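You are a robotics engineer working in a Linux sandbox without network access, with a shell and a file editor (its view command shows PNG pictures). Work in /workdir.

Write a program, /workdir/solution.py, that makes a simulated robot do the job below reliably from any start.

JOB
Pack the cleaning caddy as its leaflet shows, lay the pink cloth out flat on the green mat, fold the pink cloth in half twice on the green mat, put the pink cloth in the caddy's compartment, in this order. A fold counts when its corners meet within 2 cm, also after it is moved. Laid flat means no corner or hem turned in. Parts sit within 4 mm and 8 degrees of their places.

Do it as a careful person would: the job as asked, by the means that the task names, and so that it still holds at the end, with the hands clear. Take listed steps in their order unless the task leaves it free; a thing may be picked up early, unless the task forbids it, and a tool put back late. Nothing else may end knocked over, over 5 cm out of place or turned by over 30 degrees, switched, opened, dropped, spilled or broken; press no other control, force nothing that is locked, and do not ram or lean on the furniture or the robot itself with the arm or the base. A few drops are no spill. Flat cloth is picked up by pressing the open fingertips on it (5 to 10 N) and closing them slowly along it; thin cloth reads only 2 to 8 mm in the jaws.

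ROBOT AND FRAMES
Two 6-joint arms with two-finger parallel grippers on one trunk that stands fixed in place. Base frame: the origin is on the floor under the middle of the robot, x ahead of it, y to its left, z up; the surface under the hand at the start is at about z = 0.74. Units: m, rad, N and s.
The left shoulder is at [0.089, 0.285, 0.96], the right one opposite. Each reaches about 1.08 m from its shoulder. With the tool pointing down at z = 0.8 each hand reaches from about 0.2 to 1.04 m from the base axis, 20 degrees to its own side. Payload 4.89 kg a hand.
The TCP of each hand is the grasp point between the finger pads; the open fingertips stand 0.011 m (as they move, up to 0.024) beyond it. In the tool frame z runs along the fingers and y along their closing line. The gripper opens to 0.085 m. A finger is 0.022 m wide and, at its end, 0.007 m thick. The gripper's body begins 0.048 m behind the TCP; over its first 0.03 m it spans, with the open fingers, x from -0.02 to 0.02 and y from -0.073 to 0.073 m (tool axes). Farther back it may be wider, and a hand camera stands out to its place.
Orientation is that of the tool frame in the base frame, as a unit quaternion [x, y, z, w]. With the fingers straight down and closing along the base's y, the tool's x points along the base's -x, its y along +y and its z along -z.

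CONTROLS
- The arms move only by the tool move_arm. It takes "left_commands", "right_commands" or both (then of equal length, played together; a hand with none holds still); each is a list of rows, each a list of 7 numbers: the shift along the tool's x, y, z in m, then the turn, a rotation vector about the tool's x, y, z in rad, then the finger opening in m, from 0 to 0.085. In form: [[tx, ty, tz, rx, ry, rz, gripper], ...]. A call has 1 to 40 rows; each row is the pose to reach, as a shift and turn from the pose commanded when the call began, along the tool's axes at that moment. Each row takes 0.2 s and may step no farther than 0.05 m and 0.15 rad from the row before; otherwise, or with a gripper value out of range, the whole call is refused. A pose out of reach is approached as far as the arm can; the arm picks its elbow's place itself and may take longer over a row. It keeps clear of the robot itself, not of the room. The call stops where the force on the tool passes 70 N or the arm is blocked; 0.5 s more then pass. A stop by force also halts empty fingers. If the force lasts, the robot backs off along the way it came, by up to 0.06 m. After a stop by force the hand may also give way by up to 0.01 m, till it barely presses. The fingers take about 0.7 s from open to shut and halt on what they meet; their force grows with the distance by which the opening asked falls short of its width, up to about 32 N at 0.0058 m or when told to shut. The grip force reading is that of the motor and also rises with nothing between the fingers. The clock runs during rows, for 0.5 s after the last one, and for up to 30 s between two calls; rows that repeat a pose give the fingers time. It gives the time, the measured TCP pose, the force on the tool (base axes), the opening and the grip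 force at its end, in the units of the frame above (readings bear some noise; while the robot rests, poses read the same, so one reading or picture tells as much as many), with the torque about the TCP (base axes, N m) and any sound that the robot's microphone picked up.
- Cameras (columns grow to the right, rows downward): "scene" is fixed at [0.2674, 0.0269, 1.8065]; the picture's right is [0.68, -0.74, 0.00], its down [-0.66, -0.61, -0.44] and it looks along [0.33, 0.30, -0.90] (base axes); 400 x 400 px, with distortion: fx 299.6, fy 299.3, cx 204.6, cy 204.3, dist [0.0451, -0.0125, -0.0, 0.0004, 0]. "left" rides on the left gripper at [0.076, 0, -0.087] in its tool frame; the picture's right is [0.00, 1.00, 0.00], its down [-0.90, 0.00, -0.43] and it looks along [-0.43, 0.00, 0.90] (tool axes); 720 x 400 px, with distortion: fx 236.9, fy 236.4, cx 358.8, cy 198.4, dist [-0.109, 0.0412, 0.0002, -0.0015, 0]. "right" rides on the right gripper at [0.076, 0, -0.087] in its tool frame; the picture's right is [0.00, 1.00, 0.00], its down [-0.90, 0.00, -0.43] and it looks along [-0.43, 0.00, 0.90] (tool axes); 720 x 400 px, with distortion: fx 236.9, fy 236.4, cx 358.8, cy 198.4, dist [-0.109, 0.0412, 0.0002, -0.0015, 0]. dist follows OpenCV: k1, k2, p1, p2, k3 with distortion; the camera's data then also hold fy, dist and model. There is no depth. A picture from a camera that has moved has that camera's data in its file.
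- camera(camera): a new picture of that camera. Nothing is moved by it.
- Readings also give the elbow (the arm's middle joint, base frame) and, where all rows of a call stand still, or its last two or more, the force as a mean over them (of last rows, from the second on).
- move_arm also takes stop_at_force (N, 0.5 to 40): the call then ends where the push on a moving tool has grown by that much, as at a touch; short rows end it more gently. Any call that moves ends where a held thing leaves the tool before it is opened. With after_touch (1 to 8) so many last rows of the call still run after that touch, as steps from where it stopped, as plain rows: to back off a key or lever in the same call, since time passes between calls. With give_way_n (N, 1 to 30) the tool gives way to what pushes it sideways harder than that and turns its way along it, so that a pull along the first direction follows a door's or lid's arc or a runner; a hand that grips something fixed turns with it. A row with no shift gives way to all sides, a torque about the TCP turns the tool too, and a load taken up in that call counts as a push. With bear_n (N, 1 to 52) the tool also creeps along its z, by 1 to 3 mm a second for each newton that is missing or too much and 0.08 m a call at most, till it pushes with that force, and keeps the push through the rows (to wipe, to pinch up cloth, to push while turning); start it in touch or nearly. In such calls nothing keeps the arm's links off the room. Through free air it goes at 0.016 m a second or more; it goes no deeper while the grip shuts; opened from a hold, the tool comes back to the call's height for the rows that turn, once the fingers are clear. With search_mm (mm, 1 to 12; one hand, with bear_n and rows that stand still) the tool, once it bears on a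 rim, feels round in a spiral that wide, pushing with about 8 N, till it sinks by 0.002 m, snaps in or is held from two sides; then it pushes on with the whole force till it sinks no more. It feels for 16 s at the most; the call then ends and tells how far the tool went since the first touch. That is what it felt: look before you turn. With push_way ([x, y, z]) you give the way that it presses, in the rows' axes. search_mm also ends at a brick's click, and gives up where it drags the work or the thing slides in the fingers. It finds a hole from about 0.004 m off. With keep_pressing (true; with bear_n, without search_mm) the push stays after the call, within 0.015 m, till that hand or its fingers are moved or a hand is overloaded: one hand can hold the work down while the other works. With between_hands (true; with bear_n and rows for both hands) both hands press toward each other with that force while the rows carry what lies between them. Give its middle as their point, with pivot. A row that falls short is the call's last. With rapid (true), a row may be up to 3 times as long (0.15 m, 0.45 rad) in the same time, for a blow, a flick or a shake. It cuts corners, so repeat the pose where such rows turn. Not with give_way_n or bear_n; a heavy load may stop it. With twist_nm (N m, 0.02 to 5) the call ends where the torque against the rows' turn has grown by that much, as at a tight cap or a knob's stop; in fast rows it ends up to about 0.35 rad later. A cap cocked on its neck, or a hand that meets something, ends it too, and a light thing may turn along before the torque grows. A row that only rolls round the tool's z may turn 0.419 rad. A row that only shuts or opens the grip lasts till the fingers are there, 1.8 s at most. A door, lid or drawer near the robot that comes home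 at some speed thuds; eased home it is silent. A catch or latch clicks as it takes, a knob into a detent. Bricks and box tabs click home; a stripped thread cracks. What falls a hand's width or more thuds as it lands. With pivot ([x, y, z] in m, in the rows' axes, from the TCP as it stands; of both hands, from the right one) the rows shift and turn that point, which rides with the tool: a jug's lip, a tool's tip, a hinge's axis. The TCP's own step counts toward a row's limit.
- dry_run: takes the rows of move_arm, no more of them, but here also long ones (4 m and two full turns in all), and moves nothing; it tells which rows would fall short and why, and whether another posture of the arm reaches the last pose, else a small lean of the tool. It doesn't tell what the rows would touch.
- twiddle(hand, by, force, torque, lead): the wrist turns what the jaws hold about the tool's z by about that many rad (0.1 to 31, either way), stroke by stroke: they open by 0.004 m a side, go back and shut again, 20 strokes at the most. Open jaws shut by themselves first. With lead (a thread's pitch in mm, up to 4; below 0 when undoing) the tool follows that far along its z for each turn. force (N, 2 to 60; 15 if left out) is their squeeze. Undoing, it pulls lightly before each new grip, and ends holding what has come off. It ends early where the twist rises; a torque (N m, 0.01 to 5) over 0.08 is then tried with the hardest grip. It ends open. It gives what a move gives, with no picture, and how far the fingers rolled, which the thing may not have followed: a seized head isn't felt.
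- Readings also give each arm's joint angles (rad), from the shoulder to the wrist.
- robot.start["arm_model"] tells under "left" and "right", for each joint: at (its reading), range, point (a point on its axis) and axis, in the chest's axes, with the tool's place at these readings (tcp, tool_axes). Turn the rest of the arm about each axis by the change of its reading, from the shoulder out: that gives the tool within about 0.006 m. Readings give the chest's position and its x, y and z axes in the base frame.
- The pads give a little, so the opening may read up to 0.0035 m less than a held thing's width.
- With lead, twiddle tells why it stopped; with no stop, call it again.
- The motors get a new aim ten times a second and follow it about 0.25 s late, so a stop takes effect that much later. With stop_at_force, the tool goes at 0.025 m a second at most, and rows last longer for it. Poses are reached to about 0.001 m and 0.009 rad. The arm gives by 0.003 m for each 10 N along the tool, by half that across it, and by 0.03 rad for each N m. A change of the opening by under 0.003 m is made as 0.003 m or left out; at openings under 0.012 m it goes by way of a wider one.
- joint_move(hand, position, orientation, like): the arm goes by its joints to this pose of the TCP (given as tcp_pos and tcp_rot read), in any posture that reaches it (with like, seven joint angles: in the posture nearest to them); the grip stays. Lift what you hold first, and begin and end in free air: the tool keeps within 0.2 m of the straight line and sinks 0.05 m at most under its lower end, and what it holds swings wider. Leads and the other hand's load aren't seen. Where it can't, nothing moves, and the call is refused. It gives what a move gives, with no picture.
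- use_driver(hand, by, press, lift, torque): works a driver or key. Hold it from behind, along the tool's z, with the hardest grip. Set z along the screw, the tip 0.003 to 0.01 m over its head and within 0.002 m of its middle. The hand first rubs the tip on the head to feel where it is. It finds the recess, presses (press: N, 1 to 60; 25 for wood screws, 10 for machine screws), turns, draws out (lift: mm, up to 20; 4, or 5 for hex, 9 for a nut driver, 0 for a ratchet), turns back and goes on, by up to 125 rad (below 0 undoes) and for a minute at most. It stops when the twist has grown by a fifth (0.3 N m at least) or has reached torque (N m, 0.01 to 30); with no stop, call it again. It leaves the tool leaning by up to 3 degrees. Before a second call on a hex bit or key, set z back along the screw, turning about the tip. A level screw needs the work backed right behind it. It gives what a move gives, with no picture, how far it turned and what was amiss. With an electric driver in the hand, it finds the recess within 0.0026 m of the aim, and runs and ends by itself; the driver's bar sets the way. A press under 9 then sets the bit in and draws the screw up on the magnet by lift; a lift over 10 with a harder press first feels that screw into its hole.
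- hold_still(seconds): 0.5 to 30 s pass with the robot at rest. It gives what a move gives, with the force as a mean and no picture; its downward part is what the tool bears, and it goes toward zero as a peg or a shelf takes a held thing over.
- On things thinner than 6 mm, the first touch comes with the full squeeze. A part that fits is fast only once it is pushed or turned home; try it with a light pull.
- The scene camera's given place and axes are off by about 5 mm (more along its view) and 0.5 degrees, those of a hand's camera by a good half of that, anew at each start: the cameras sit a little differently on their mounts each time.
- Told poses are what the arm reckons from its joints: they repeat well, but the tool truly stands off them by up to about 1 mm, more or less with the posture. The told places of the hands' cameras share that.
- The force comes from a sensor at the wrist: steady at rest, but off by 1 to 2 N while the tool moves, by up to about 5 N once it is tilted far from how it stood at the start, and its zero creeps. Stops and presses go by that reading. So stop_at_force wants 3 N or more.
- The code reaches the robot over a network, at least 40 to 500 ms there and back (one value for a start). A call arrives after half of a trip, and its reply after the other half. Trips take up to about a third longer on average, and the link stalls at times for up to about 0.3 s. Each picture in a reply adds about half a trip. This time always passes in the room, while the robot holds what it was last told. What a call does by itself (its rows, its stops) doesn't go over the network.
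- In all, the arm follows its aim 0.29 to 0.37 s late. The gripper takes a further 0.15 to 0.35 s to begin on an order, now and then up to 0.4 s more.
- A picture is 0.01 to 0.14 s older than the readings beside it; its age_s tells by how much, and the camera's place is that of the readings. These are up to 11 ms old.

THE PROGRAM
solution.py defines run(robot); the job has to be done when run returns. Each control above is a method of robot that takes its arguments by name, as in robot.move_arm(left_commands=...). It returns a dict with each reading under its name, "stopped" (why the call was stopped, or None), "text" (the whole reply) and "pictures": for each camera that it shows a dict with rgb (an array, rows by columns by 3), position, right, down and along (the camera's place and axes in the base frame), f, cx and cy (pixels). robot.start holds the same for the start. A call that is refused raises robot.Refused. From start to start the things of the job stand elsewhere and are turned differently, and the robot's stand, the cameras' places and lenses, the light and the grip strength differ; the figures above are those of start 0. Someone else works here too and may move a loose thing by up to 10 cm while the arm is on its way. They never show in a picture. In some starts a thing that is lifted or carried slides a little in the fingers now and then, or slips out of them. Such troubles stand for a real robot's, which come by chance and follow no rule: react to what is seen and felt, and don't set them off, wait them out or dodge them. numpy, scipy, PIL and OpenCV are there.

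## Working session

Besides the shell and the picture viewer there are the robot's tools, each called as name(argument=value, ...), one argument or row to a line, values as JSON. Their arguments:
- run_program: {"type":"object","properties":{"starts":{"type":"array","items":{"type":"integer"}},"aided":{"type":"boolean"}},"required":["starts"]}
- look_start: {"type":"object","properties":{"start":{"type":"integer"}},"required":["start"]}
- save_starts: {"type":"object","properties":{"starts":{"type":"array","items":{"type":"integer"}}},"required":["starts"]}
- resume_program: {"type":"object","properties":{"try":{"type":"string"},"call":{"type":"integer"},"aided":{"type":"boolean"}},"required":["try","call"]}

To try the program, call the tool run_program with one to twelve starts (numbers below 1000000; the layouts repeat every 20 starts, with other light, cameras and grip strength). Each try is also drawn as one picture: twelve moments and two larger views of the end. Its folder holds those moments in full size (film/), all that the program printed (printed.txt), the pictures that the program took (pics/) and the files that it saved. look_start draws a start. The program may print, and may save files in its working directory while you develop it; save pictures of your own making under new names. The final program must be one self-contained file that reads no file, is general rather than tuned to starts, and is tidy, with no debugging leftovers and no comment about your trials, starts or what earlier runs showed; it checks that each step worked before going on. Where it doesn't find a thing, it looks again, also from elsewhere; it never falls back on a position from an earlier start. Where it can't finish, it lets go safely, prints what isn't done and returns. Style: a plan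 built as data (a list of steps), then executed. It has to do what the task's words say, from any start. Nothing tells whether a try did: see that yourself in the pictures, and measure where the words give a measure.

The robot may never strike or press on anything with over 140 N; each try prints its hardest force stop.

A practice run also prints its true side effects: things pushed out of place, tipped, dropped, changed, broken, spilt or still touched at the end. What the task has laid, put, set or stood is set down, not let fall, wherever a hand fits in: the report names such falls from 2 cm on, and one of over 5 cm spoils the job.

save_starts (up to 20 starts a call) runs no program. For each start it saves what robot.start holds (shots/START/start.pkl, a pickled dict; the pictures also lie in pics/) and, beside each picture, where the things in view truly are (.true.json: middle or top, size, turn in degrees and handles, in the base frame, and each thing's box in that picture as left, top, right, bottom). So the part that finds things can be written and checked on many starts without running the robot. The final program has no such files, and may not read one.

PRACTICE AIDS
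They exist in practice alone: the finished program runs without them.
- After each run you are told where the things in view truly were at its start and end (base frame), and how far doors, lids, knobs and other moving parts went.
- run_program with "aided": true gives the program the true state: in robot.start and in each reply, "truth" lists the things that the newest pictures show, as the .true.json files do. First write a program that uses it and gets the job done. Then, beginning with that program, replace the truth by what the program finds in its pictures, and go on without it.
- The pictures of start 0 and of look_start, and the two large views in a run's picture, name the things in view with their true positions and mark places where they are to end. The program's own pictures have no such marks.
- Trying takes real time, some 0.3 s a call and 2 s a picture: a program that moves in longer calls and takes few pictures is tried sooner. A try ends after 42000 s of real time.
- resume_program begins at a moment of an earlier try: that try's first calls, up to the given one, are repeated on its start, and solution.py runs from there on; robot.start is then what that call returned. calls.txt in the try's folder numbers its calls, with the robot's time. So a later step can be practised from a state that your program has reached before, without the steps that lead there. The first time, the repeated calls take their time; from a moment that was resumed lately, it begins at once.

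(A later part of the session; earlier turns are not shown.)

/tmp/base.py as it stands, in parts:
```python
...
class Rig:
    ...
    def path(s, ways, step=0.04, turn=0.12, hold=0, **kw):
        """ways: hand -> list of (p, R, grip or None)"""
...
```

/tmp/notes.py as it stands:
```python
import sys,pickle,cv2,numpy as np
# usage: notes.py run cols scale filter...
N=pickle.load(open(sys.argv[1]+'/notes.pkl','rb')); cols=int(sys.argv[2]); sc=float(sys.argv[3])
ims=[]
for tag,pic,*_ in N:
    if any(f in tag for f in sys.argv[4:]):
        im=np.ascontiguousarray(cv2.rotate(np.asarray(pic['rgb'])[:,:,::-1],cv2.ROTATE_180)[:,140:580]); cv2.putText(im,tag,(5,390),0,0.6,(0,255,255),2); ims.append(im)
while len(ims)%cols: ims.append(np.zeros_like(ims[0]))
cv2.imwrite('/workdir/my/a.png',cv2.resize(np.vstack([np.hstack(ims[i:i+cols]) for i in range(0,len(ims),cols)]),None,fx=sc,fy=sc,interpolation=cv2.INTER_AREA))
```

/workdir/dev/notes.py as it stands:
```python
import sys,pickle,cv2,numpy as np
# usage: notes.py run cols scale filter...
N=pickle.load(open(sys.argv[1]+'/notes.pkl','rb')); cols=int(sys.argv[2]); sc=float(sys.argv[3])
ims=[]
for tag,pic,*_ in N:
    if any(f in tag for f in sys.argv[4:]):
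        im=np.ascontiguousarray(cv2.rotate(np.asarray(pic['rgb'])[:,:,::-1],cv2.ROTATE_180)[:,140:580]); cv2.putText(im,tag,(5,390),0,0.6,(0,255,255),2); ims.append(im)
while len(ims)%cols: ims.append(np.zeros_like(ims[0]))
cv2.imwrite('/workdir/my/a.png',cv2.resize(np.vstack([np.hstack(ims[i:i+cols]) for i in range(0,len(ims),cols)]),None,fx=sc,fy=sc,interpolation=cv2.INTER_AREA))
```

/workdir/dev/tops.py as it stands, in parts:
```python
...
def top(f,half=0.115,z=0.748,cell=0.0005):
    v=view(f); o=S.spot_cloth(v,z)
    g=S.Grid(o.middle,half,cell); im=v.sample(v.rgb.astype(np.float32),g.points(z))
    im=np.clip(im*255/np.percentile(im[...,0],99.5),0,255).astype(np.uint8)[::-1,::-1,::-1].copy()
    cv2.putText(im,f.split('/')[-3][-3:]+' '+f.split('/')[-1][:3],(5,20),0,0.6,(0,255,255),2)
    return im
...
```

run_program(
  starts=[905,906,910,911,912,913,914,918,903,907,908,917],
  aided=false,
)

```text
start 905: the program ran to its end; ended at 804 s after 331 calls; force stops 0; side effects: none; picture: runs/062_start905/film.png
truly, at the start (base frame, m): alcohol bottle middle [0.596, 0.582, 0.789], turned -135.0 degrees; contact cleaner can middle [0.659, 0.295, 0.792], turned 60.0 degrees; swab tube middle [0.631, 0.692, 0.785], turned -57.0 degrees; flux pen middle [0.633, 0.489, 0.799], turned -90.0 degrees; grease pot middle [0.62, 0.424, 0.765], turned 30.0 degrees; solder tube middle [0.588, 0.354, 0.783], turned 53.0 degrees; pink cloth middle [0.833, 0.084, 0.76], its own corners [[0.816, 0.044, 0.741], [0.757, 0.123, 0.751], [0.798, 0.139, 0.789], [0.967, 0.054, 0.741]], 23% lying open; green mat top [0.898, 0.088, 0.74], turned 90.0 degrees; caddy's compartment top [0.81, 0.473, 0.745], turned 90.0 degrees; direction contact pad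 middle [0.623, -0.15, 0.75], turned -90.0 degrees; button contact pad middle [0.623, -0.225, 0.75], turned -90.0 degrees
truly, at the end (base frame, m): alcohol bottle middle [0.877, 0.665, 0.794], turned -125.0 degrees; contact cleaner can middle [0.875, 0.606, 0.797], turned 60.0 degrees; swab tube middle [0.81, 0.664, 0.79], turned -73.0 degrees; flux pen middle [0.811, 0.606, 0.804], turned -90.0 degrees; grease pot middle [0.743, 0.664, 0.77], turned -59.0 degrees; solder tube middle [0.744, 0.606, 0.788], turned 53.0 degrees; pink cloth middle [0.808, 0.484, 0.751], its own corners [[0.738, 0.411, 0.756], [0.741, 0.406, 0.753], [0.742, 0.424, 0.765], [0.736, 0.427, 0.756]], 26% lying open; green mat top [0.898, 0.088, 0.74], turned 90.0 degrees; caddy's compartment top [0.81, 0.473, 0.745], turned 90.0 degrees; button contact pad middle [0.623, -0.225, 0.75], turned -90.0 degrees; direction contact pad middle [0.623, -0.15, 0.75], turned -90.0 degrees; menu contact pad middle [0.623, -0.295, 0.75], turned -90.0 degrees; front shell middle [0.713, -0.215, 0.752], turned -90.0 degrees; pad circuit board middle [0.623, -0.43, 0.753], turned -90.0 degrees
Could not pack the swab tube: could not get the fingers round the swab tube.
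Done.

start 906: the program ran to its end; ended at 1005 s after 372 calls; force stops 0; side effects: none; picture: runs/062_start906/film.png
truly, at the start (base frame, m): alcohol bottle middle [0.592, 0.543, 0.789], turned 175.0 degrees; contact cleaner can middle [0.684, 0.223, 0.792], turned -151.0 degrees; swab tube middle [0.647, 0.367, 0.785], turned 5.0 degrees; flux pen middle [0.633, 0.439, 0.799], turned -90.0 degrees; grease pot middle [0.771, 0.264, 0.765], turned -105.0 degrees; solder tube middle [0.666, 0.584, 0.783], turned -147.0 degrees; pink cloth middle [0.885, 0.076, 0.759], its own corners [[0.848, 0.04, 0.741], [0.807, 0.097, 0.768], [0.824, 0.052, 0.787], [1.012, 0.019, 0.742]], 23% lying open; green mat top [0.898, 0.038, 0.74], turned 90.0 degrees; caddy's compartment top [0.81, 0.423, 0.745], turned 90.0 degrees; direction contact pad middle [0.623, -0.2, 0.75], turned -90.0 degrees; cleaning caddy middle [0.81, 0.485, 0.755], turned -90.0 degrees; button contact pad middle [0.623, -0.275, 0.75], turned -90.0 degrees; front shell middle [0.713, -0.265, 0.752], turned -90.0 degrees; menu contact pad middle [0.623, -0.345, 0.75], turned -90.0 degrees; direction key middle [0.813, -0.215, 0.747], turned -90.0 degrees; menu key middle [0.873, -0.165, 0.747], turned -90.0 degrees
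truly, at the end (base frame, m): alcohol bottle middle [0.876, 0.616, 0.794], turned 175.0 degrees; contact cleaner can middle [0.875, 0.556, 0.797], turned -152.0 degrees; swab tube middle [0.81, 0.615, 0.79], turned 4.0 degrees; flux pen middle [0.809, 0.557, 0.804], turned -90.0 degrees; grease pot middle [0.745, 0.614, 0.77], turned -105.0 degrees; solder tube middle [0.743, 0.556, 0.788], turned -147.0 degrees; pink cloth middle [0.806, 0.425, 0.75], its own corners [[0.744, 0.355, 0.755], [0.743, 0.345, 0.746], [0.738, 0.349, 0.752], [0.738, 0.359, 0.758]], 26% lying open; green mat top [0.898, 0.038, 0.74], turned 90.0 degrees; caddy's compartment top [0.81, 0.423, 0.745], turned 90.0 degrees; button contact pad middle [0.623, -0.275, 0.75], turned -90.0 degrees; direction contact pad middle [0.623, -0.2, 0.75], turned -90.0 degrees; menu contact pad middle [0.623, -0.345, 0.75], turned -90.0 degrees; front shell middle [0.713, -0.265, 0.752], turned -90.0 degrees; pad circuit board middle [0.623, -0.48, 0.753], turned -90.0 degrees
Could not lay the cloth out flat: the cloth does not come to lie flat.
Done.

start 910: the program ran to its end; ended at 2422 s after 841 calls; force stops 0; side effects: none; picture: runs/062_start910/film.png
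truly, at the start (base frame, m): alcohol bottle middle [0.438, 0.141, 0.789], turned -151.0 degrees; contact cleaner can middle [0.526, 0.054, 0.792], turned -63.0 degrees; swab tube middle [0.403, 0.429, 0.785], turned -97.0 degrees; flux pen middle [0.433, 0.339, 0.799], turned -90.0 degrees; grease pot middle [0.535, 0.124, 0.765], turned 60.0 degrees; solder tube middle [0.39, 0.257, 0.783], turned -163.0 degrees; pink cloth middle [0.604, -0.081, 0.763], its own corners [[0.604, -0.112, 0.741], [0.526, -0.074, 0.749], [0.594, -0.144, 0.79], [0.744, -0.073, 0.745]], 20% lying open; green mat top [0.698, -0.062, 0.74], turned 90.0 degrees; caddy's compartment top [0.61, 0.323, 0.745], turned 90.0 degrees; cleaning caddy middle [0.61, 0.385, 0.755], turned -90.0 degrees; menu key middle [0.673, -0.265, 0.747], turned -90.0 degrees; direction key middle [0.613, -0.315, 0.747], turned -90.0 degrees; direction contact pad middle [0.423, -0.3, 0.75], turned -90.0 degrees; menu key middle [0.673, -0.315, 0.747], turned -90.0 degrees; front shell middle [0.513, -0.365, 0.752], turned -90.0 degrees; button contact pad middle [0.423, -0.375, 0.75], turned -90.0 degrees
truly, at the end (base frame, m): alcohol bottle middle [0.674, 0.515, 0.794], turned -103.0 degrees; contact cleaner can middle [0.674, 0.457, 0.797], turned -61.0 degrees; swab tube middle [0.609, 0.515, 0.79], turned -112.0 degrees; flux pen middle [0.608, 0.458, 0.804], turned -90.0 degrees; grease pot middle [0.542, 0.515, 0.77], turned 65.0 degrees; solder tube middle [0.544, 0.457, 0.788], turned -163.0 degrees; pink cloth middle [0.609, 0.33, 0.751], its own corners [[0.544, 0.247, 0.746], [0.541, 0.251, 0.749], [0.541, 0.266, 0.754], [0.55, 0.27, 0.766]], 26% lying open; green mat top [0.698, -0.062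, 0.74], turned 90.0 degrees; caddy's compartment top [0.609, 0.324, 0.745], turned 90.0 degrees; button contact pad middle [0.423, -0.375, 0.75], turned -90.0 degrees; direction contact pad middle [0.423, -0.3, 0.75], turned -90.0 degrees; menu contact pad middle [0.423, -0.445, 0.75], turned -90.0 degrees; front shell middle [0.513, -0.365, 0.752], turned -90.0 degrees; pad circuit board middle [0.423, -0.58, 0.753], turned -90.0 degrees; back shell middle [0.513, -0.57, 0.748], turned -90.0 degrees; cleaning caddy middle [0.609, 0.386, 0.755], turned -90.0 degrees
Could not pack the alcohol bottle: stopped in row 18 (left hand): the held thing left the tool; the commanded pose is now the measured one.
Could not pack the contact cleaner can: the contact cleaner can has slipped from the fingers.
Could not fold the cloth in half again: the fold is not neat.
Could not fold the cloth in half: the fold is not neat.
Could not put the cloth in the compartment: the fold is not neat.
Could not fold the cloth in half: the fold is not neat.
Could not lay the cloth out flat: the cloth does not come to lie flat.
Could not fold the cloth in half again: the fold is not neat.
Done.

start 911: the program ran to its end; ended at 536 s after 227 calls; force stops 0; side effects: none; picture: runs/062_start911/film.png
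truly, at the start (base frame, m): alcohol bottle middle [0.492, 0.388, 0.789], turned -75.0 degrees; contact cleaner can middle [0.512, 0.208, 0.792], turned 35.0 degrees; swab tube middle [0.554, 0.534, 0.785], turned 160.0 degrees; flux pen middle [0.533, 0.339, 0.799], turned -90.0 degrees; grease pot middle [0.483, 0.542, 0.765], turned -143.0 degrees; solder tube middle [0.534, 0.463, 0.783], turned -18.0 degrees; pink cloth middle [0.699, 0.017, 0.759], its own corners [[0.676, -0.008, 0.741], [0.634, 0.041, 0.763], [0.62, 0.032, 0.764], [0.797, -0.08, 0.741]], 25% lying open; green mat top [0.798, -0.062, 0.74], turned 90.0 degrees; caddy's compartment top [0.71, 0.323, 0.745], turned 90.0 degrees; direction contact pad middle [0.523, -0.3, 0.75], turned -90.0 degrees; menu key middle [0.773, -0.265, 0.747], turned -90.0 degrees; direction key middle [0.713, -0.315, 0.747], turned -90.0 degrees
truly, at the end (base frame, m): alcohol bottle middle [0.775, 0.513, 0.794], turned -54.0 degrees; contact cleaner can middle [0.774, 0.456, 0.797], turned 35.0 degrees; swab tube middle [0.709, 0.513, 0.79], turned 160.0 degrees; flux pen middle [0.709, 0.455, 0.804], turned -93.0 degrees; grease pot middle [0.643, 0.514, 0.77], turned -163.0 degrees; solder tube middle [0.643, 0.455, 0.788], turned -16.0 degrees; pink cloth middle [0.711, 0.325, 0.751], its own corners [[0.641, 0.262, 0.751], [0.639, 0.249, 0.747], [0.644, 0.244, 0.746], [0.648, 0.261, 0.752]], 26% lying open; green mat top [0.798, -0.062, 0.74], turned 90.0 degrees; caddy's compartment top [0.709, 0.322, 0.745], turned 90.0 degrees; button contact pad middle [0.523, -0.375, 0.75], turned -90.0 degrees; direction contact pad middle [0.523, -0.3, 0.75], turned -90.0 degrees; menu contact pad middle [0.523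, -0.445, 0.75], turned -90.0 degrees; front shell middle [0.613, -0.365, 0.752], turned -90.0 degrees; pad circuit board middle [0.523, -0.58, 0.753], turned -90.0 degrees; back shell middle [0.613, -0.57, 0.748], turned -90.0 degrees; cleaning caddy middle [0.709, 0.384, 0.755], turned -90.0 degrees
Done.

start 912: the program ran to its end; ended at 403 s after 176 calls; force stops 0; side effects: none; picture: runs/062_start912/film.png
truly, at the start (base frame, m): alcohol bottle middle [0.464, 0.338, 0.789], turned -45.0 degrees; contact cleaner can middle [0.614, 0.293, 0.792], turned 23.0 degrees; swab tube middle [0.448, 0.543, 0.785], turned -53.0 degrees; flux pen middle [0.433, 0.489, 0.799], turned -90.0 degrees; grease pot middle [0.416, 0.421, 0.765], turned -124.0 degrees; solder tube middle [0.394, 0.667, 0.783], turned 67.0 degrees; pink cloth middle [0.577, 0.136, 0.763], its own corners [[0.558, 0.097, 0.741], [0.498, 0.178, 0.756], [0.532, 0.123, 0.792], [0.704, 0.09, 0.742]], 22% lying open; green mat top [0.698, 0.088, 0.74], turned 90.0 degrees; caddy's compartment top [0.61, 0.473, 0.745], turned 90.0 degrees; direction contact pad middle [0.423, -0.15, 0.75], turned -90.0 degrees; cleaning caddy middle [0.61, 0.535, 0.755], turned -90.0 degrees; direction key middle [0.613, -0.165, 0.747], turned -90.0 degrees; menu key middle [0.673, -0.115, 0.747], turned -90.0 degrees; front shell middle [0.513, -0.215, 0.752], turned -90.0 degrees; button contact pad middle [0.423, -0.225, 0.75], turned -90.0 degrees; menu key middle [0.673, -0.165, 0.747], turned -90.0 degrees
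truly, at the end (base frame, m): alcohol bottle middle [0.676, 0.664, 0.794], turned -47.0 degrees; contact cleaner can middle [0.676, 0.606, 0.797], turned 22.0 degrees; swab tube middle [0.61, 0.665, 0.79], turned -53.0 degrees; flux pen middle [0.61, 0.606, 0.804], turned -90.0 degrees; grease pot middle [0.544, 0.664, 0.77], turned -154.0 degrees; solder tube middle [0.544, 0.606, 0.788], turned 71.0 degrees; pink cloth middle [0.615, 0.469, 0.751], its own corners [[0.555, 0.392, 0.75], [0.562, 0.394, 0.756], [0.561, 0.381, 0.746], [0.557, 0.387, 0.748]], 25% lying open; green mat top [0.698, 0.088, 0.74], turned 90.0 degrees; caddy's compartment top [0.61, 0.473, 0.745], turned 90.0 degrees; button contact pad middle [0.423, -0.225, 0.75], turned -90.0 degrees; direction contact pad middle [0.423, -0.15, 0.75], turned -90.0 degrees; menu contact pad middle [0.423, -0.295, 0.75], turned -90.0 degrees; front shell middle [0.513, -0.215, 0.752], turned -90.0 degrees; pad circuit board middle [0.423, -0.43, 0.753], turned -90.0 degrees; back shell middle [0.513, -0.42, 0.748], turned -90.0 degrees; cleaning caddy middle [0.61, 0.535, 0.755], turned -90.0 degrees
Done.

start 913: the program ran to its end; ended at 1470 s after 565 calls; force stops 0; side effects: none; picture: runs/062_start913/film.png
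truly, at the start (base frame, m): alcohol bottle middle [0.498, 0.172, 0.789], turned 67.0 degrees; contact cleaner can middle [0.449, 0.504, 0.792], turned -34.0 degrees; swab tube middle [0.456, 0.308, 0.785], turned 156.0 degrees; flux pen middle [0.483, 0.389, 0.799], turned -90.0 degrees; grease pot middle [0.516, 0.241, 0.765], turned -167.0 degrees; solder tube middle [0.499, 0.592, 0.783], turned -147.0 degrees; pink cloth middle [0.6, 0.055, 0.758], its own corners [[0.595, 0.001, 0.741], [0.531, 0.076, 0.758], [0.538, 0.02, 0.767], [0.747, 0.058, 0.743]], 24% lying open; green mat top [0.748, -0.012, 0.74], turned 90.0 degrees; caddy's compartment top [0.66, 0.373, 0.745], turned 90.0 degrees; cleaning caddy middle [0.66, 0.435, 0.755], turned -90.0 degrees; direction contact pad middle [0.473, -0.25, 0.75], turned -90.0 degrees; menu key middle [0.723, -0.215, 0.747], turned -90.0 degrees; direction key middle [0.663, -0.265, 0.747], turned -90.0 degrees; front shell middle [0.563, -0.315, 0.752], turned -90.0 degrees; menu key middle [0.723, -0.265, 0.747], turned -90.0 degrees; button contact pad middle [0.473, -0.325, 0.75], turned -90.0 degrees
truly, at the end (base frame, m): alcohol bottle middle [0.726, 0.564, 0.794], turned 66.0 degrees; contact cleaner can middle [0.726, 0.506, 0.797], turned -34.0 degrees; swab tube middle [0.66, 0.564, 0.79], turned 141.0 degrees; flux pen middle [0.661, 0.507, 0.804], turned -90.0 degrees; grease pot middle [0.595, 0.565, 0.77], turned -171.0 degrees; solder tube middle [0.595, 0.507, 0.788], turned -147.0 degrees; pink cloth middle [0.661, 0.38, 0.751], its own corners [[0.591, 0.308, 0.749], [0.592, 0.308, 0.747], [0.593, 0.304, 0.746], [0.6, 0.307, 0.752]], 26% lying open; green mat top [0.748, -0.012, 0.74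], turned 90.0 degrees; caddy's compartment top [0.66, 0.373, 0.745], turned 90.0 degrees; button contact pad middle [0.473, -0.325, 0.75], turned -90.0 degrees; direction contact pad middle [0.473, -0.25, 0.75], turned -90.0 degrees; menu contact pad middle [0.473, -0.395, 0.75], turned -90.0 degrees; front shell middle [0.563, -0.315, 0.752], turned -90.0 degrees; pad circuit board middle [0.473, -0.53, 0.753], turned -90.0 degrees; back shell middle [0.563, -0.52, 0.748], turned -90.0 degrees; cleaning caddy middle [0.66, 0.435, 0.755], turned -90.0 degrees
Could not pack the swab tube: stopped in row 21 (left hand): the held thing left the tool; the commanded pose is now the measured one.
Could not pack the swab tube: stopped in row 10 (left hand): the held thing left the tool; the commanded pose is now the measured one.
Could not pack the swab tube: the swab tube has slipped from the fingers.
Could not pack the swab tube: the swab tube has slipped from the fingers.
Could not pack the swab tube: the swab tube has slipped from the fingers.
Could not pack the swab tube: stopped in row 5 (left hand): the held thing left the tool; the commanded pose is now the measured one.
Could not fold the cloth in half again: the fold is not neat.
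Done.

start 914: the program ran to its end; ended at 419 s after 197 calls; force stops 0; side effects: none; picture: runs/062_start914/film.png
truly, at the start (base frame, m): alcohol bottle middle [0.412, 0.552, 0.789], turned 103.0 degrees; contact cleaner can middle [0.381, 0.339, 0.792], turned 46.0 degrees; swab tube middle [0.448, 0.398, 0.785], turned -54.0 degrees; flux pen middle [0.433, 0.489, 0.799], turned -90.0 degrees; grease pot middle [0.406, 0.65, 0.765], turned -48.0 degrees; solder tube middle [0.468, 0.685, 0.783], turned -115.0 degrees; pink cloth middle [0.66, 0.127, 0.759], its own corners [[0.642, 0.097, 0.741], [0.584, 0.138, 0.771], [0.593, 0.128, 0.77], [0.778, 0.08, 0.741]], 24% lying open; green mat top [0.698, 0.088, 0.74], turned 90.0 degrees; caddy's compartment top [0.61, 0.473, 0.745], turned 90.0 degrees; direction contact pad middle [0.423, -0.15, 0.75], turned -90.0 degrees; direction key middle [0.613, -0.165, 0.747], turned -90.0 degrees; menu key middle [0.673, -0.115, 0.747], turned -90.0 degrees; front shell middle [0.513, -0.215, 0.752], turned -90.0 degrees; button contact pad middle [0.423, -0.225, 0.75], turned -90.0 degrees; cleaning caddy middle [0.61, 0.535, 0.755], turned -90.0 degrees; menu key middle [0.673, -0.165, 0.747], turned -90.0 degrees
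truly, at the end (base frame, m): alcohol bottle middle [0.677, 0.664, 0.794], turned -137.0 degrees; contact cleaner can middle [0.676, 0.607, 0.797], turned 46.0 degrees; swab tube middle [0.61, 0.664, 0.79], turned -53.0 degrees; flux pen middle [0.61, 0.608, 0.804], turned -90.0 degrees; grease pot middle [0.545, 0.665, 0.77], turned -58.0 degrees; solder tube middle [0.545, 0.606, 0.788], turned -115.0 degrees; pink cloth middle [0.614, 0.473, 0.75], its own corners [[0.549, 0.4, 0.754], [0.547, 0.401, 0.749], [0.549, 0.394, 0.749], [0.558, 0.391, 0.746]], 25% lying open; green mat top [0.698, 0.088, 0.74], turned 90.0 degrees; caddy's compartment top [0.61, 0.473, 0.745], turned 90.0 degrees; button contact pad middle [0.423, -0.225, 0.75], turned -90.0 degrees; direction contact pad middle [0.423, -0.15, 0.75], turned -90.0 degrees; menu contact pad middle [0.423, -0.295, 0.75], turned -90.0 degrees; front shell middle [0.513, -0.215, 0.752], turned -90.0 degrees; pad circuit board middle [0.423, -0.43, 0.753], turned -90.0 degrees; back shell middle [0.513, -0.42, 0.748], turned -90.0 degrees; cleaning caddy middle [0.61, 0.535, 0.755], turned -90.0 degrees
Done.

start 918: the program ran to its end; ended at 473 s after 217 calls; force stops 0; side effects: none; picture: runs/062_start918/film.png
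truly, at the start (base frame, m): alcohol bottle middle [0.407, 0.268, 0.789], turned -39.0 degrees; contact cleaner can middle [0.435, 0.159, 0.792], turned 141.0 degrees; swab tube middle [0.451, 0.531, 0.785], turned -117.0 degrees; flux pen middle [0.433, 0.439, 0.799], turned -90.0 degrees; grease pot middle [0.437, 0.378, 0.765], turned 177.0 degrees; solder tube middle [0.381, 0.502, 0.783], turned -14.0 degrees; pink cloth middle [0.612, 0.047, 0.757], its own corners [[0.595, 0.021, 0.741], [0.534, 0.067, 0.762], [0.523, 0.062, 0.765], [0.763, 0.0, 0.751]], 26% lying open; green mat top [0.698, 0.038, 0.74], turned 90.0 degrees; caddy's compartment top [0.61, 0.423, 0.745], turned 90.0 degrees; menu key middle [0.673, -0.165, 0.747], turned -90.0 degrees; direction key middle [0.613, -0.215, 0.747], turned -90.0 degrees; cleaning caddy middle [0.61, 0.485, 0.755], turned -90.0 degrees; direction contact pad middle [0.423, -0.2, 0.75], turned -90.0 degrees; menu key middle [0.673, -0.215, 0.747], turned -90.0 degrees; front shell middle [0.513, -0.265, 0.752], turned -90.0 degrees; button contact pad middle [0.423, -0.275, 0.75], turned -90.0 degrees
truly, at the end (base frame, m): alcohol bottle middle [0.675, 0.615, 0.794], turned -39.0 degrees; contact cleaner can middle [0.676, 0.557, 0.797], turned 140.0 degrees; swab tube middle [0.609, 0.615, 0.79], turned -147.0 degrees; flux pen middle [0.609, 0.557, 0.804], turned -90.0 degrees; grease pot middle [0.543, 0.615, 0.77], turned 176.0 degrees; solder tube middle [0.543, 0.557, 0.788], turned -44.0 degrees; pink cloth middle [0.607, 0.428, 0.751], its own corners [[0.54, 0.347, 0.746], [0.538, 0.356, 0.757], [0.536, 0.363, 0.753], [0.546, 0.362, 0.753]], 25% lying open; green mat top [0.698, 0.038, 0.74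], turned 90.0 degrees; caddy's compartment top [0.61, 0.423, 0.745], turned 90.0 degrees; button contact pad middle [0.423, -0.275, 0.75], turned -90.0 degrees; direction contact pad middle [0.423, -0.2, 0.75], turned -90.0 degrees; menu contact pad middle [0.423, -0.345, 0.75], turned -90.0 degrees; front shell middle [0.513, -0.265, 0.752], turned -90.0 degrees; pad circuit board middle [0.423, -0.48, 0.753], turned -90.0 degrees; back shell middle [0.513, -0.47, 0.748], turned -90.0 degrees; cleaning caddy middle [0.61, 0.485, 0.755], turned -90.0 degrees
Done.

start 903: the program ran to its end; ended at 425 s after 206 calls; force stops 0; side effects: none; picture: runs/062_start903/film.png
truly, at the start (base frame, m): alcohol bottle middle [0.509, 0.174, 0.789], turned -70.0 degrees; contact cleaner can middle [0.55, 0.06, 0.792], turned -107.0 degrees; swab tube middle [0.492, 0.515, 0.785], turned 155.0 degrees; flux pen middle [0.483, 0.339, 0.799], turned -90.0 degrees; grease pot middle [0.446, 0.113, 0.765], turned -7.0 degrees; solder tube middle [0.448, 0.266, 0.783], turned -85.0 degrees; pink cloth middle [0.635, -0.038, 0.762], its own corners [[0.591, -0.067, 0.741], [0.586, 0.031, 0.758], [0.577, 0.021, 0.761], [0.727, -0.13, 0.741]], 23% lying open; green mat top [0.748, -0.062, 0.74], turned 90.0 degrees; caddy's compartment top [0.66, 0.323, 0.745], turned 90.0 degrees; direction contact pad middle [0.473, -0.3, 0.75], turned -90.0 degrees; direction key middle [0.663, -0.315, 0.747], turned -90.0 degrees; menu key middle [0.723, -0.265, 0.747], turned -90.0 degrees; cleaning caddy middle [0.66, 0.385, 0.755], turned -90.0 degrees; front shell middle [0.563, -0.365, 0.752], turned -90.0 degrees; button contact pad middle [0.473, -0.375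, 0.75], turned -90.0 degrees; menu key middle [0.723, -0.315, 0.747], turned -90.0 degrees
truly, at the end (base frame, m): alcohol bottle middle [0.725, 0.515, 0.794], turned -69.0 degrees; contact cleaner can middle [0.726, 0.457, 0.797], turned -107.0 degrees; swab tube middle [0.659, 0.515, 0.79], turned 156.0 degrees; flux pen middle [0.659, 0.457, 0.804], turned -90.0 degrees; grease pot middle [0.594, 0.515, 0.77], turned -4.0 degrees; solder tube middle [0.593, 0.457, 0.788], turned -84.0 degrees; pink cloth middle [0.657, 0.322, 0.75], its own corners [[0.596, 0.24, 0.746], [0.594, 0.242, 0.75], [0.592, 0.247, 0.751], [0.607, 0.25, 0.756]], 25% lying open; green mat top [0.748, -0.062, 0.74], turned 90.0 degrees; caddy's compartment top [0.66, 0.323, 0.745], turned 90.0 degrees; button contact pad middle [0.473, -0.375, 0.75], turned -90.0 degrees; direction contact pad middle [0.473, -0.3, 0.75], turned -90.0 degrees; menu contact pad middle [0.473, -0.445, 0.75], turned -90.0 degrees; front shell middle [0.563, -0.365, 0.752], turned -90.0 degrees; pad circuit board middle [0.473, -0.58, 0.753], turned -90.0 degrees; back shell middle [0.563, -0.57, 0.748], turned -90.0 degrees; cleaning caddy middle [0.66, 0.385, 0.755], turned -90.0 degrees
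Done.

start 907: the program ran to its end; ended at 841 s after 329 calls; force stops 0; side effects: none; picture: runs/062_start907/film.png
truly, at the start (base frame, m): alcohol bottle middle [0.602, 0.647, 0.789], turned 172.0 degrees; contact cleaner can middle [0.536, 0.36, 0.792], turned -118.0 degrees; swab tube middle [0.522, 0.45, 0.785], turned 53.0 degrees; flux pen middle [0.583, 0.439, 0.799], turned -90.0 degrees; grease pot middle [0.773, 0.217, 0.765], turned -49.0 degrees; solder tube middle [0.549, 0.534, 0.783], turned -107.0 degrees; pink cloth middle [0.816, 0.102, 0.758], its own corners [[0.789, 0.066, 0.741], [0.746, 0.118, 0.758], [0.727, 0.102, 0.757], [0.958, 0.046, 0.749]], 24% lying open; green mat top [0.848, 0.038, 0.74], turned 90.0 degrees; caddy's compartment top [0.76, 0.423, 0.745], turned 90.0 degrees; direction contact pad middle [0.573, -0.2, 0.75], turned -90.0 degrees; button contact pad middle [0.573, -0.275, 0.75], turned -90.0 degrees; cleaning caddy middle [0.76, 0.485, 0.755], turned -90.0 degrees; front shell middle [0.663, -0.265, 0.752], turned -90.0 degrees; direction key middle [0.763, -0.215, 0.747], turned -90.0 degrees; menu key middle [0.823, -0.165, 0.747], turned -90.0 degrees; menu key middle [0.823, -0.215, 0.747], turned -90.0 degrees
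truly, at the end (base frame, m): alcohol bottle middle [0.825, 0.614, 0.794], turned 172.0 degrees; contact cleaner can middle [0.825, 0.557, 0.797], turned -119.0 degrees; swab tube middle [0.76, 0.615, 0.79], turned 53.0 degrees; flux pen middle [0.76, 0.557, 0.804], turned -90.0 degrees; grease pot middle [0.694, 0.614, 0.77], turned -49.0 degrees; solder tube middle [0.693, 0.557, 0.788], turned -106.0 degrees; pink cloth middle [0.755, 0.43, 0.751], its own corners [[0.683, 0.362, 0.755], [0.683, 0.358, 0.748], [0.687, 0.353, 0.747], [0.698, 0.361, 0.753]], 25% lying open; green mat top [0.848, 0.038, 0.74], turned 90.0 degrees; caddy's compartment top [0.76, 0.423, 0.745], turned 90.0 degrees; button contact pad middle [0.573, -0.275, 0.75], turned -90.0 degrees; direction contact pad middle [0.573, -0.2, 0.75], turned -90.0 degrees; menu contact pad middle [0.573, -0.345, 0.75], turned -90.0 degrees; front shell middle [0.663, -0.265, 0.752], turned -90.0 degrees; pad circuit board middle [0.573, -0.48, 0.753], turned -90.0 degrees; back shell middle [0.663, -0.47, 0.748], turned -90.0 degrees
Could not fold the cloth in half: the fold is not neat.
Done.

start 908: the program ran to its end; ended at 507 s after 224 calls; force stops 0; side effects: none; picture: runs/062_start908/film.png
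truly, at the start (base frame, m): alcohol bottle middle [0.616, 0.55, 0.789], turned -111.0 degrees; contact cleaner can middle [0.581, 0.486, 0.792], turned -78.0 degrees; swab tube middle [0.553, 0.601, 0.785], turned 54.0 degrees; flux pen middle [0.583, 0.439, 0.799], turned -90.0 degrees; grease pot middle [0.593, 0.316, 0.765], turned 77.0 degrees; solder tube middle [0.572, 0.384, 0.783], turned -136.0 degrees; pink cloth middle [0.782, 0.135, 0.761], its own corners [[0.77, 0.103, 0.741], [0.706, 0.165, 0.767], [0.747, 0.08, 0.788], [0.889, 0.091, 0.743]], 22% lying open; green mat top [0.848, 0.038, 0.74], turned 90.0 degrees; caddy's compartment top [0.76, 0.423, 0.745], turned 90.0 degrees; direction contact pad middle [0.573, -0.2, 0.75], turned -90.0 degrees; button contact pad middle [0.573, -0.275, 0.75], turned -90.0 degrees; front shell middle [0.663, -0.265, 0.752], turned -90.0 degrees; cleaning caddy middle [0.76, 0.485, 0.755], turned -90.0 degrees; direction key middle [0.763, -0.215, 0.747], turned -90.0 degrees; menu key middle [0.823, -0.165, 0.747], turned -90.0 degrees; menu key middle [0.823, -0.215, 0.747], turned -90.0 degrees
truly, at the end (base frame, m): alcohol bottle middle [0.826, 0.615, 0.794], turned 166.0 degrees; contact cleaner can middle [0.826, 0.558, 0.797], turned -75.0 degrees; swab tube middle [0.76, 0.614, 0.79], turned 53.0 degrees; flux pen middle [0.76, 0.557, 0.804], turned -90.0 degrees; grease pot middle [0.694, 0.616, 0.77], turned 77.0 degrees; solder tube middle [0.694, 0.558, 0.788], turned -136.0 degrees; pink cloth middle [0.764, 0.43, 0.754], its own corners [[0.69, 0.371, 0.76], [0.695, 0.37, 0.764], [0.701, 0.349, 0.763], [0.693, 0.366, 0.759]], 25% lying open; green mat top [0.848, 0.038, 0.74], turned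 90.0 degrees; caddy's compartment top [0.76, 0.423, 0.745], turned 90.0 degrees; button contact pad middle [0.573, -0.275, 0.75], turned -90.0 degrees; direction contact pad middle [0.573, -0.2, 0.75], turned -90.0 degrees; menu contact pad middle [0.573, -0.345, 0.75], turned -90.0 degrees; front shell middle [0.663, -0.265, 0.752], turned -90.0 degrees; pad circuit board middle [0.573, -0.48, 0.753], turned -90.0 degrees; back shell middle [0.663, -0.47, 0.748], turned -90.0 degrees
Done.

start 917: the program ran to its end; ended at 498 s after 218 calls; force stops 0; side effects: none; picture: runs/062_start917/film.png
truly, at the start (base frame, m): alcohol bottle middle [0.514, 0.523, 0.789], turned 158.0 degrees; contact cleaner can middle [0.659, 0.212, 0.792], turned -179.0 degrees; swab tube middle [0.486, 0.6, 0.785], turned -145.0 degrees; flux pen middle [0.483, 0.389, 0.799], turned -90.0 degrees; grease pot middle [0.492, 0.449, 0.765], turned -7.0 degrees; solder tube middle [0.451, 0.533, 0.783], turned 69.0 degrees; pink cloth middle [0.628, 0.013, 0.761], its own corners [[0.616, -0.022, 0.741], [0.543, 0.026, 0.757], [0.552, 0.04, 0.769], [0.78, 0.011, 0.741]], 25% lying open; green mat top [0.748, -0.012, 0.74], turned 90.0 degrees; caddy's compartment top [0.66, 0.373, 0.745], turned 90.0 degrees; cleaning caddy middle [0.66, 0.435, 0.755], turned -90.0 degrees; direction contact pad middle [0.473, -0.25, 0.75], turned -90.0 degrees; menu key middle [0.723, -0.215, 0.747], turned -90.0 degrees; direction key middle [0.663, -0.265, 0.747], turned -90.0 degrees; front shell middle [0.563, -0.315, 0.752], turned -90.0 degrees; menu key middle [0.723, -0.265, 0.747], turned -90.0 degrees; button contact pad middle [0.473, -0.325, 0.75], turned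 -90.0 degrees
truly, at the end (base frame, m): alcohol bottle middle [0.727, 0.566, 0.794], turned 137.0 degrees; contact cleaner can middle [0.726, 0.507, 0.797], turned -178.0 degrees; swab tube middle [0.66, 0.565, 0.79], turned -166.0 degrees; flux pen middle [0.66, 0.507, 0.804], turned -90.0 degrees; grease pot middle [0.594, 0.566, 0.77], turned -7.0 degrees; solder tube middle [0.593, 0.508, 0.788], turned 69.0 degrees; pink cloth middle [0.665, 0.371, 0.751], its own corners [[0.602, 0.296, 0.75], [0.603, 0.289, 0.749], [0.609, 0.285, 0.749], [0.612, 0.295, 0.754]], 25% lying open; green mat top [0.748, -0.012, 0.74], turned 90.0 degrees; caddy's compartment top [0.66, 0.373, 0.745], turned 90.0 degrees; button contact pad middle [0.473, -0.325, 0.75], turned -90.0 degrees; direction contact pad middle [0.473, -0.25, 0.75], turned -90.0 degrees; menu contact pad middle [0.473, -0.395, 0.75], turned -90.0 degrees; front shell middle [0.563, -0.315, 0.752], turned -90.0 degrees; pad circuit board middle [0.473, -0.53, 0.753], turned -90.0 degrees; back shell middle [0.563, -0.52, 0.748], turned -90.0 degrees; cleaning caddy middle [0.66, 0.435, 0.755], turned -90.0 degrees
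Done.
```

```bash
cd /workdir; cat > dev/gaps2.py <<'EOF'
import numpy as np, itertools
C={905:[[0.738, 0.411, 0.756], [0.741, 0.406, 0.753], [0.742, 0.424, 0.765], [0.736, 0.427, 0.756]],
906:[[0.744, 0.355, 0.755], [0.743, 0.345, 0.746], [0.738, 0.349, 0.752], [0.738, 0.359, 0.758]],
910:[[0.544, 0.247, 0.746], [0.541, 0.251, 0.749], [0.541, 0.266, 0.754], [0.55, 0.27, 0.766]],
911:[[0.641, 0.262, 0.751], [0.639, 0.249, 0.747], [0.644, 0.244, 0.746], [0.648, 0.261, 0.752]],
912:[[0.555, 0.392, 0.75], [0.562, 0.394, 0.756], [0.561, 0.381, 0.746], [0.557, 0.387, 0.748]],
913:[[0.591, 0.308, 0.749], [0.592, 0.308, 0.747], [0.593, 0.304, 0.746], [0.6, 0.307, 0.752]],
914:[[0.549, 0.4, 0.754], [0.547, 0.401, 0.749], [0.549, 0.394, 0.749], [0.558, 0.391, 0.746]],
918:[[0.54, 0.347, 0.746], [0.538, 0.356, 0.757], [0.536, 0.363, 0.753], [0.546, 0.362, 0.753]],
903:[[0.596, 0.24, 0.746], [0.594, 0.242, 0.75], [0.592, 0.247, 0.751], [0.607, 0.25, 0.756]],
907:[[0.683, 0.362, 0.755], [0.683, 0.358, 0.748], [0.687, 0.353, 0.747], [0.698, 0.361, 0.753]],
908:[[0.69, 0.371, 0.76], [0.695, 0.37, 0.764], [0.701, 0.349, 0.763], [0.693, 0.366, 0.759]],
917:[[0.602, 0.296, 0.75], [0.603, 0.289, 0.749], [0.609, 0.285, 0.749], [0.612, 0.295, 0.754]]}
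for k,c in C.items():
    c=np.array(c); d=lambda i,j,n=3: np.linalg.norm((c[i]-c[j])[:n])*1000
    P=list(itertools.combinations(range(4),2))
    print(k,'3D %.1f'%max(d(*p) for p in P),'2D %.1f'%max(d(*p,2) for p in P),'adjacent 3D',[round(d(i,(i+1)%4)) for i in range(4)])
EOF
python3 dev/gaps2.py; cat dev/tops.py; cmp solution.py dev/clean_062.py && echo same
```

```text
905 3D 21.8 2D 21.6 adjacent 3D [7, 22, 11, 16]
906 3D 19.1 2D 14.9 adjacent 3D [13, 9, 12, 8]
910 3D 31.1 2D 23.8 adjacent 3D [6, 16, 16, 31]
911 3D 18.9 2D 18.2 adjacent 3D [14, 7, 18, 7]
912 3D 16.4 2D 13.0 adjacent 3D [9, 16, 7, 6]
913 3D 9.7 2D 9.1 adjacent 3D [2, 4, 10, 10]
914 3D 15.2 2D 14.9 adjacent 3D [5, 7, 10, 15]
918 3D 17.9 2D 16.5 adjacent 3D [14, 8, 10, 18]
903 3D 17.9 2D 15.3 adjacent 3D [5, 5, 16, 18]
907 3D 16.1 2D 15.3 adjacent 3D [8, 6, 15, 15]
908 3D 24.8 2D 24.6 adjacent 3D [6, 22, 19, 6]
917 3D 13.1 2D 13.0 adjacent 3D [7, 7, 12, 11]
"""Top views (rectified) of the cloth in the given pictures."""
import sys, json, glob, cv2, numpy as np
sys.path.insert(0,'/workdir/dev'); sys.path.insert(0,'/workdir')
import importlib.util
spec=importlib.util.spec_from_file_location('S','/workdir/dev/clean_056.py'); S=importlib.util.module_from_spec(spec); spec.loader.exec_module(S)
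def load(f):
    d=json.load(open(f[:-4]+'.json')); d['rgb']=cv2.imread(f)[...,::-1].copy(); return d
def view(f):
    d=load(f); p=S.Picture(d)
    ax=p.axes; # tool axes
    y=ax[:,0]; x=-0.9*ax[:,1]-0.43*ax[:,2]; x=S.unit(x-y*(x@y)); z=np.cross(x,y)
    R=S.Rot.from_matrix(np.array([x,y,z]).T); tcp=p.position-R.apply(S.CAMERA)
    return S.View(d,tcp,R,0.085)
def top(f,half=0.115,z=0.748,cell=0.0005):
    v=view(f); o=S.spot_cloth(v,z)
    g=S.Grid(o.middle,half,cell); im=v.sample(v.rgb.astype(np.float32),g.points(z))
    im=np.clip(im*255/np.percentile(im[...,0],99.5),0,255).astype(np.uint8)[::-1,::-1,::-1].copy()
    cv2.putText(im,f.split('/')[-3][-3:]+' '+f.split('/')[-1][:3],(5,20),0,0.6,(0,255,255),2)
    return im
if __name__=='__main__':
    rows=[]
    for d in sys.argv[2:]:
        fs=sorted(glob.glob(d+'/pics/*left.png'))
        rows.append(np.hstack([top(fs[int(i)],0.17 if int(i)<=-5 else 0.115,cell=(0.17 if int(i)<=-5 else 0.115)/220)[:440,:440] for i in sys.argv[1].split(',')]))
    cv2.imwrite('/workdir/my/a.png',np.vstack(rows))
same
```

```bash
cd /workdir; python3 dev/tops.py " -5,-4,-2,-1" runs/062_start905 runs/062_start910 runs/062_start908 runs/062_start911; for s in 905 910 908 911; do tail -32 runs/062_start$s/calls.txt | grep camera | tr '\n' ';'; echo; done
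```

```text
302 723.2 s camera;312 756.5 s camera;318 769.4 s camera;320 773.5 s camera;330 800.9 s camera;
812 2345.2 s camera;822 2376.1 s camera;828 2389.2 s camera;830 2392.3 s camera;840 2419.0 s camera;
195 428.9 s camera;205 459.0 s camera;211 472.6 s camera;213 476.0 s camera;223 502.7 s camera;
198 456.4 s camera;208 485.0 s camera;214 498.9 s camera;216 503.5 s camera;226 531.7 s camera;
```

View /workdir/my/a.png

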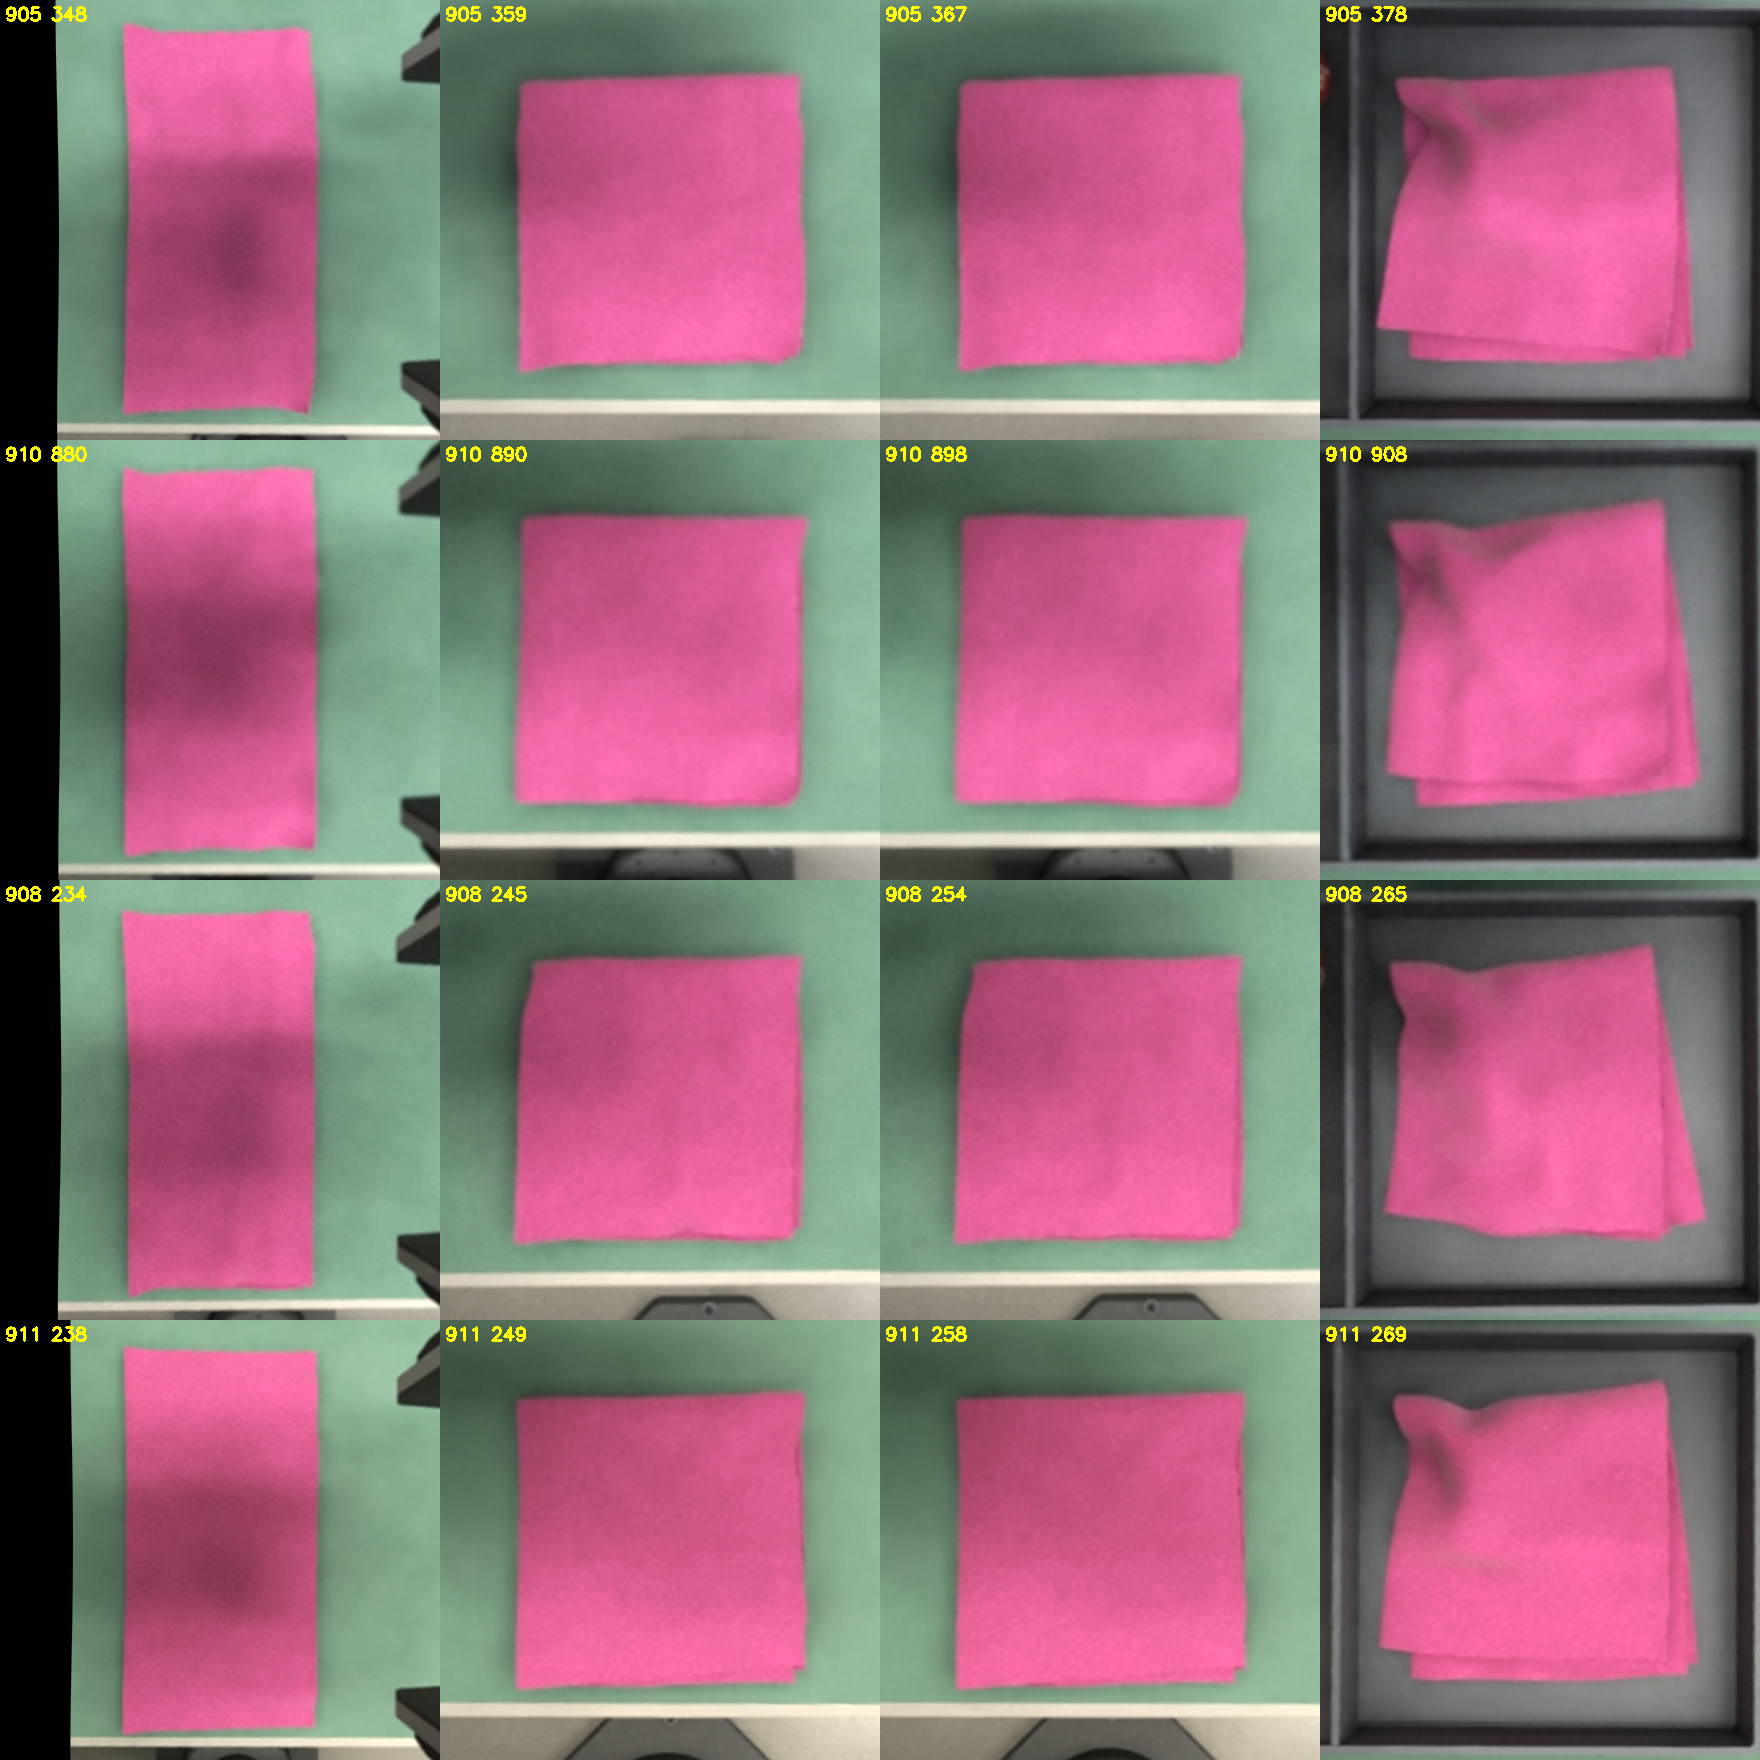

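```bash
cd /workdir; cat > dev/t47.py <<'EOF'
import sys; sys.path.insert(0,'/workdir/dev')
from tops import *
ims=[]
for d in sys.argv[1:]:
    fs=sorted(glob.glob(d+'/pics/*left.png')); i=-3 if '059' in d else -1
    ims.append(top(fs[i],0.11,cell=0.11/190)[:380,:380])
while len(ims)%4: ims.append(ims[0]*0)
cv2.imwrite('/workdir/my/a.png',np.vstack([np.hstack(ims[i:i+4]) for i in range(0,len(ims),4)]))
EOF
python3 dev/t47.py runs/062_start9{06,12,13,14,18,03,07,17} runs/059_start802 runs/056_start8{02,01,08}; grep -n -i "stow" dev/notes.py | head -20; grep -l "stow" dev/r*.py; grep -h -A3 "== put the cloth\|== stow" runs/0[2-5]*/log.txt | grep -c . ; grep -h -A22 "== put the cloth" runs/0[3-5]*/log.txt | grep PINCH | awk '{print $6,$8}' | sort | uniq -c
```

```text
dev/r15.py
dev/r16.py
dev/r17.py
dev/r2.py
dev/r2b.py
dev/r4.py
dev/r5.py
dev/r9.py
249
      5 0.050 0.0032
      2 0.050 0.0035
      4 0.050 0.0036
      2 0.050 0.0037
      3 0.050 0.0038
      1 0.050 0.0039
      8 0.050 0.0040
      2 0.050 0.0041
      2 0.050 0.0043
      2 0.050 0.0044
      3 0.050 0.0045
      1 0.050 0.0047
      1 0.050 0.0048
      1 0.050 0.0069
      1 0.050 0.0079
      1 0.050 0.0096
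```

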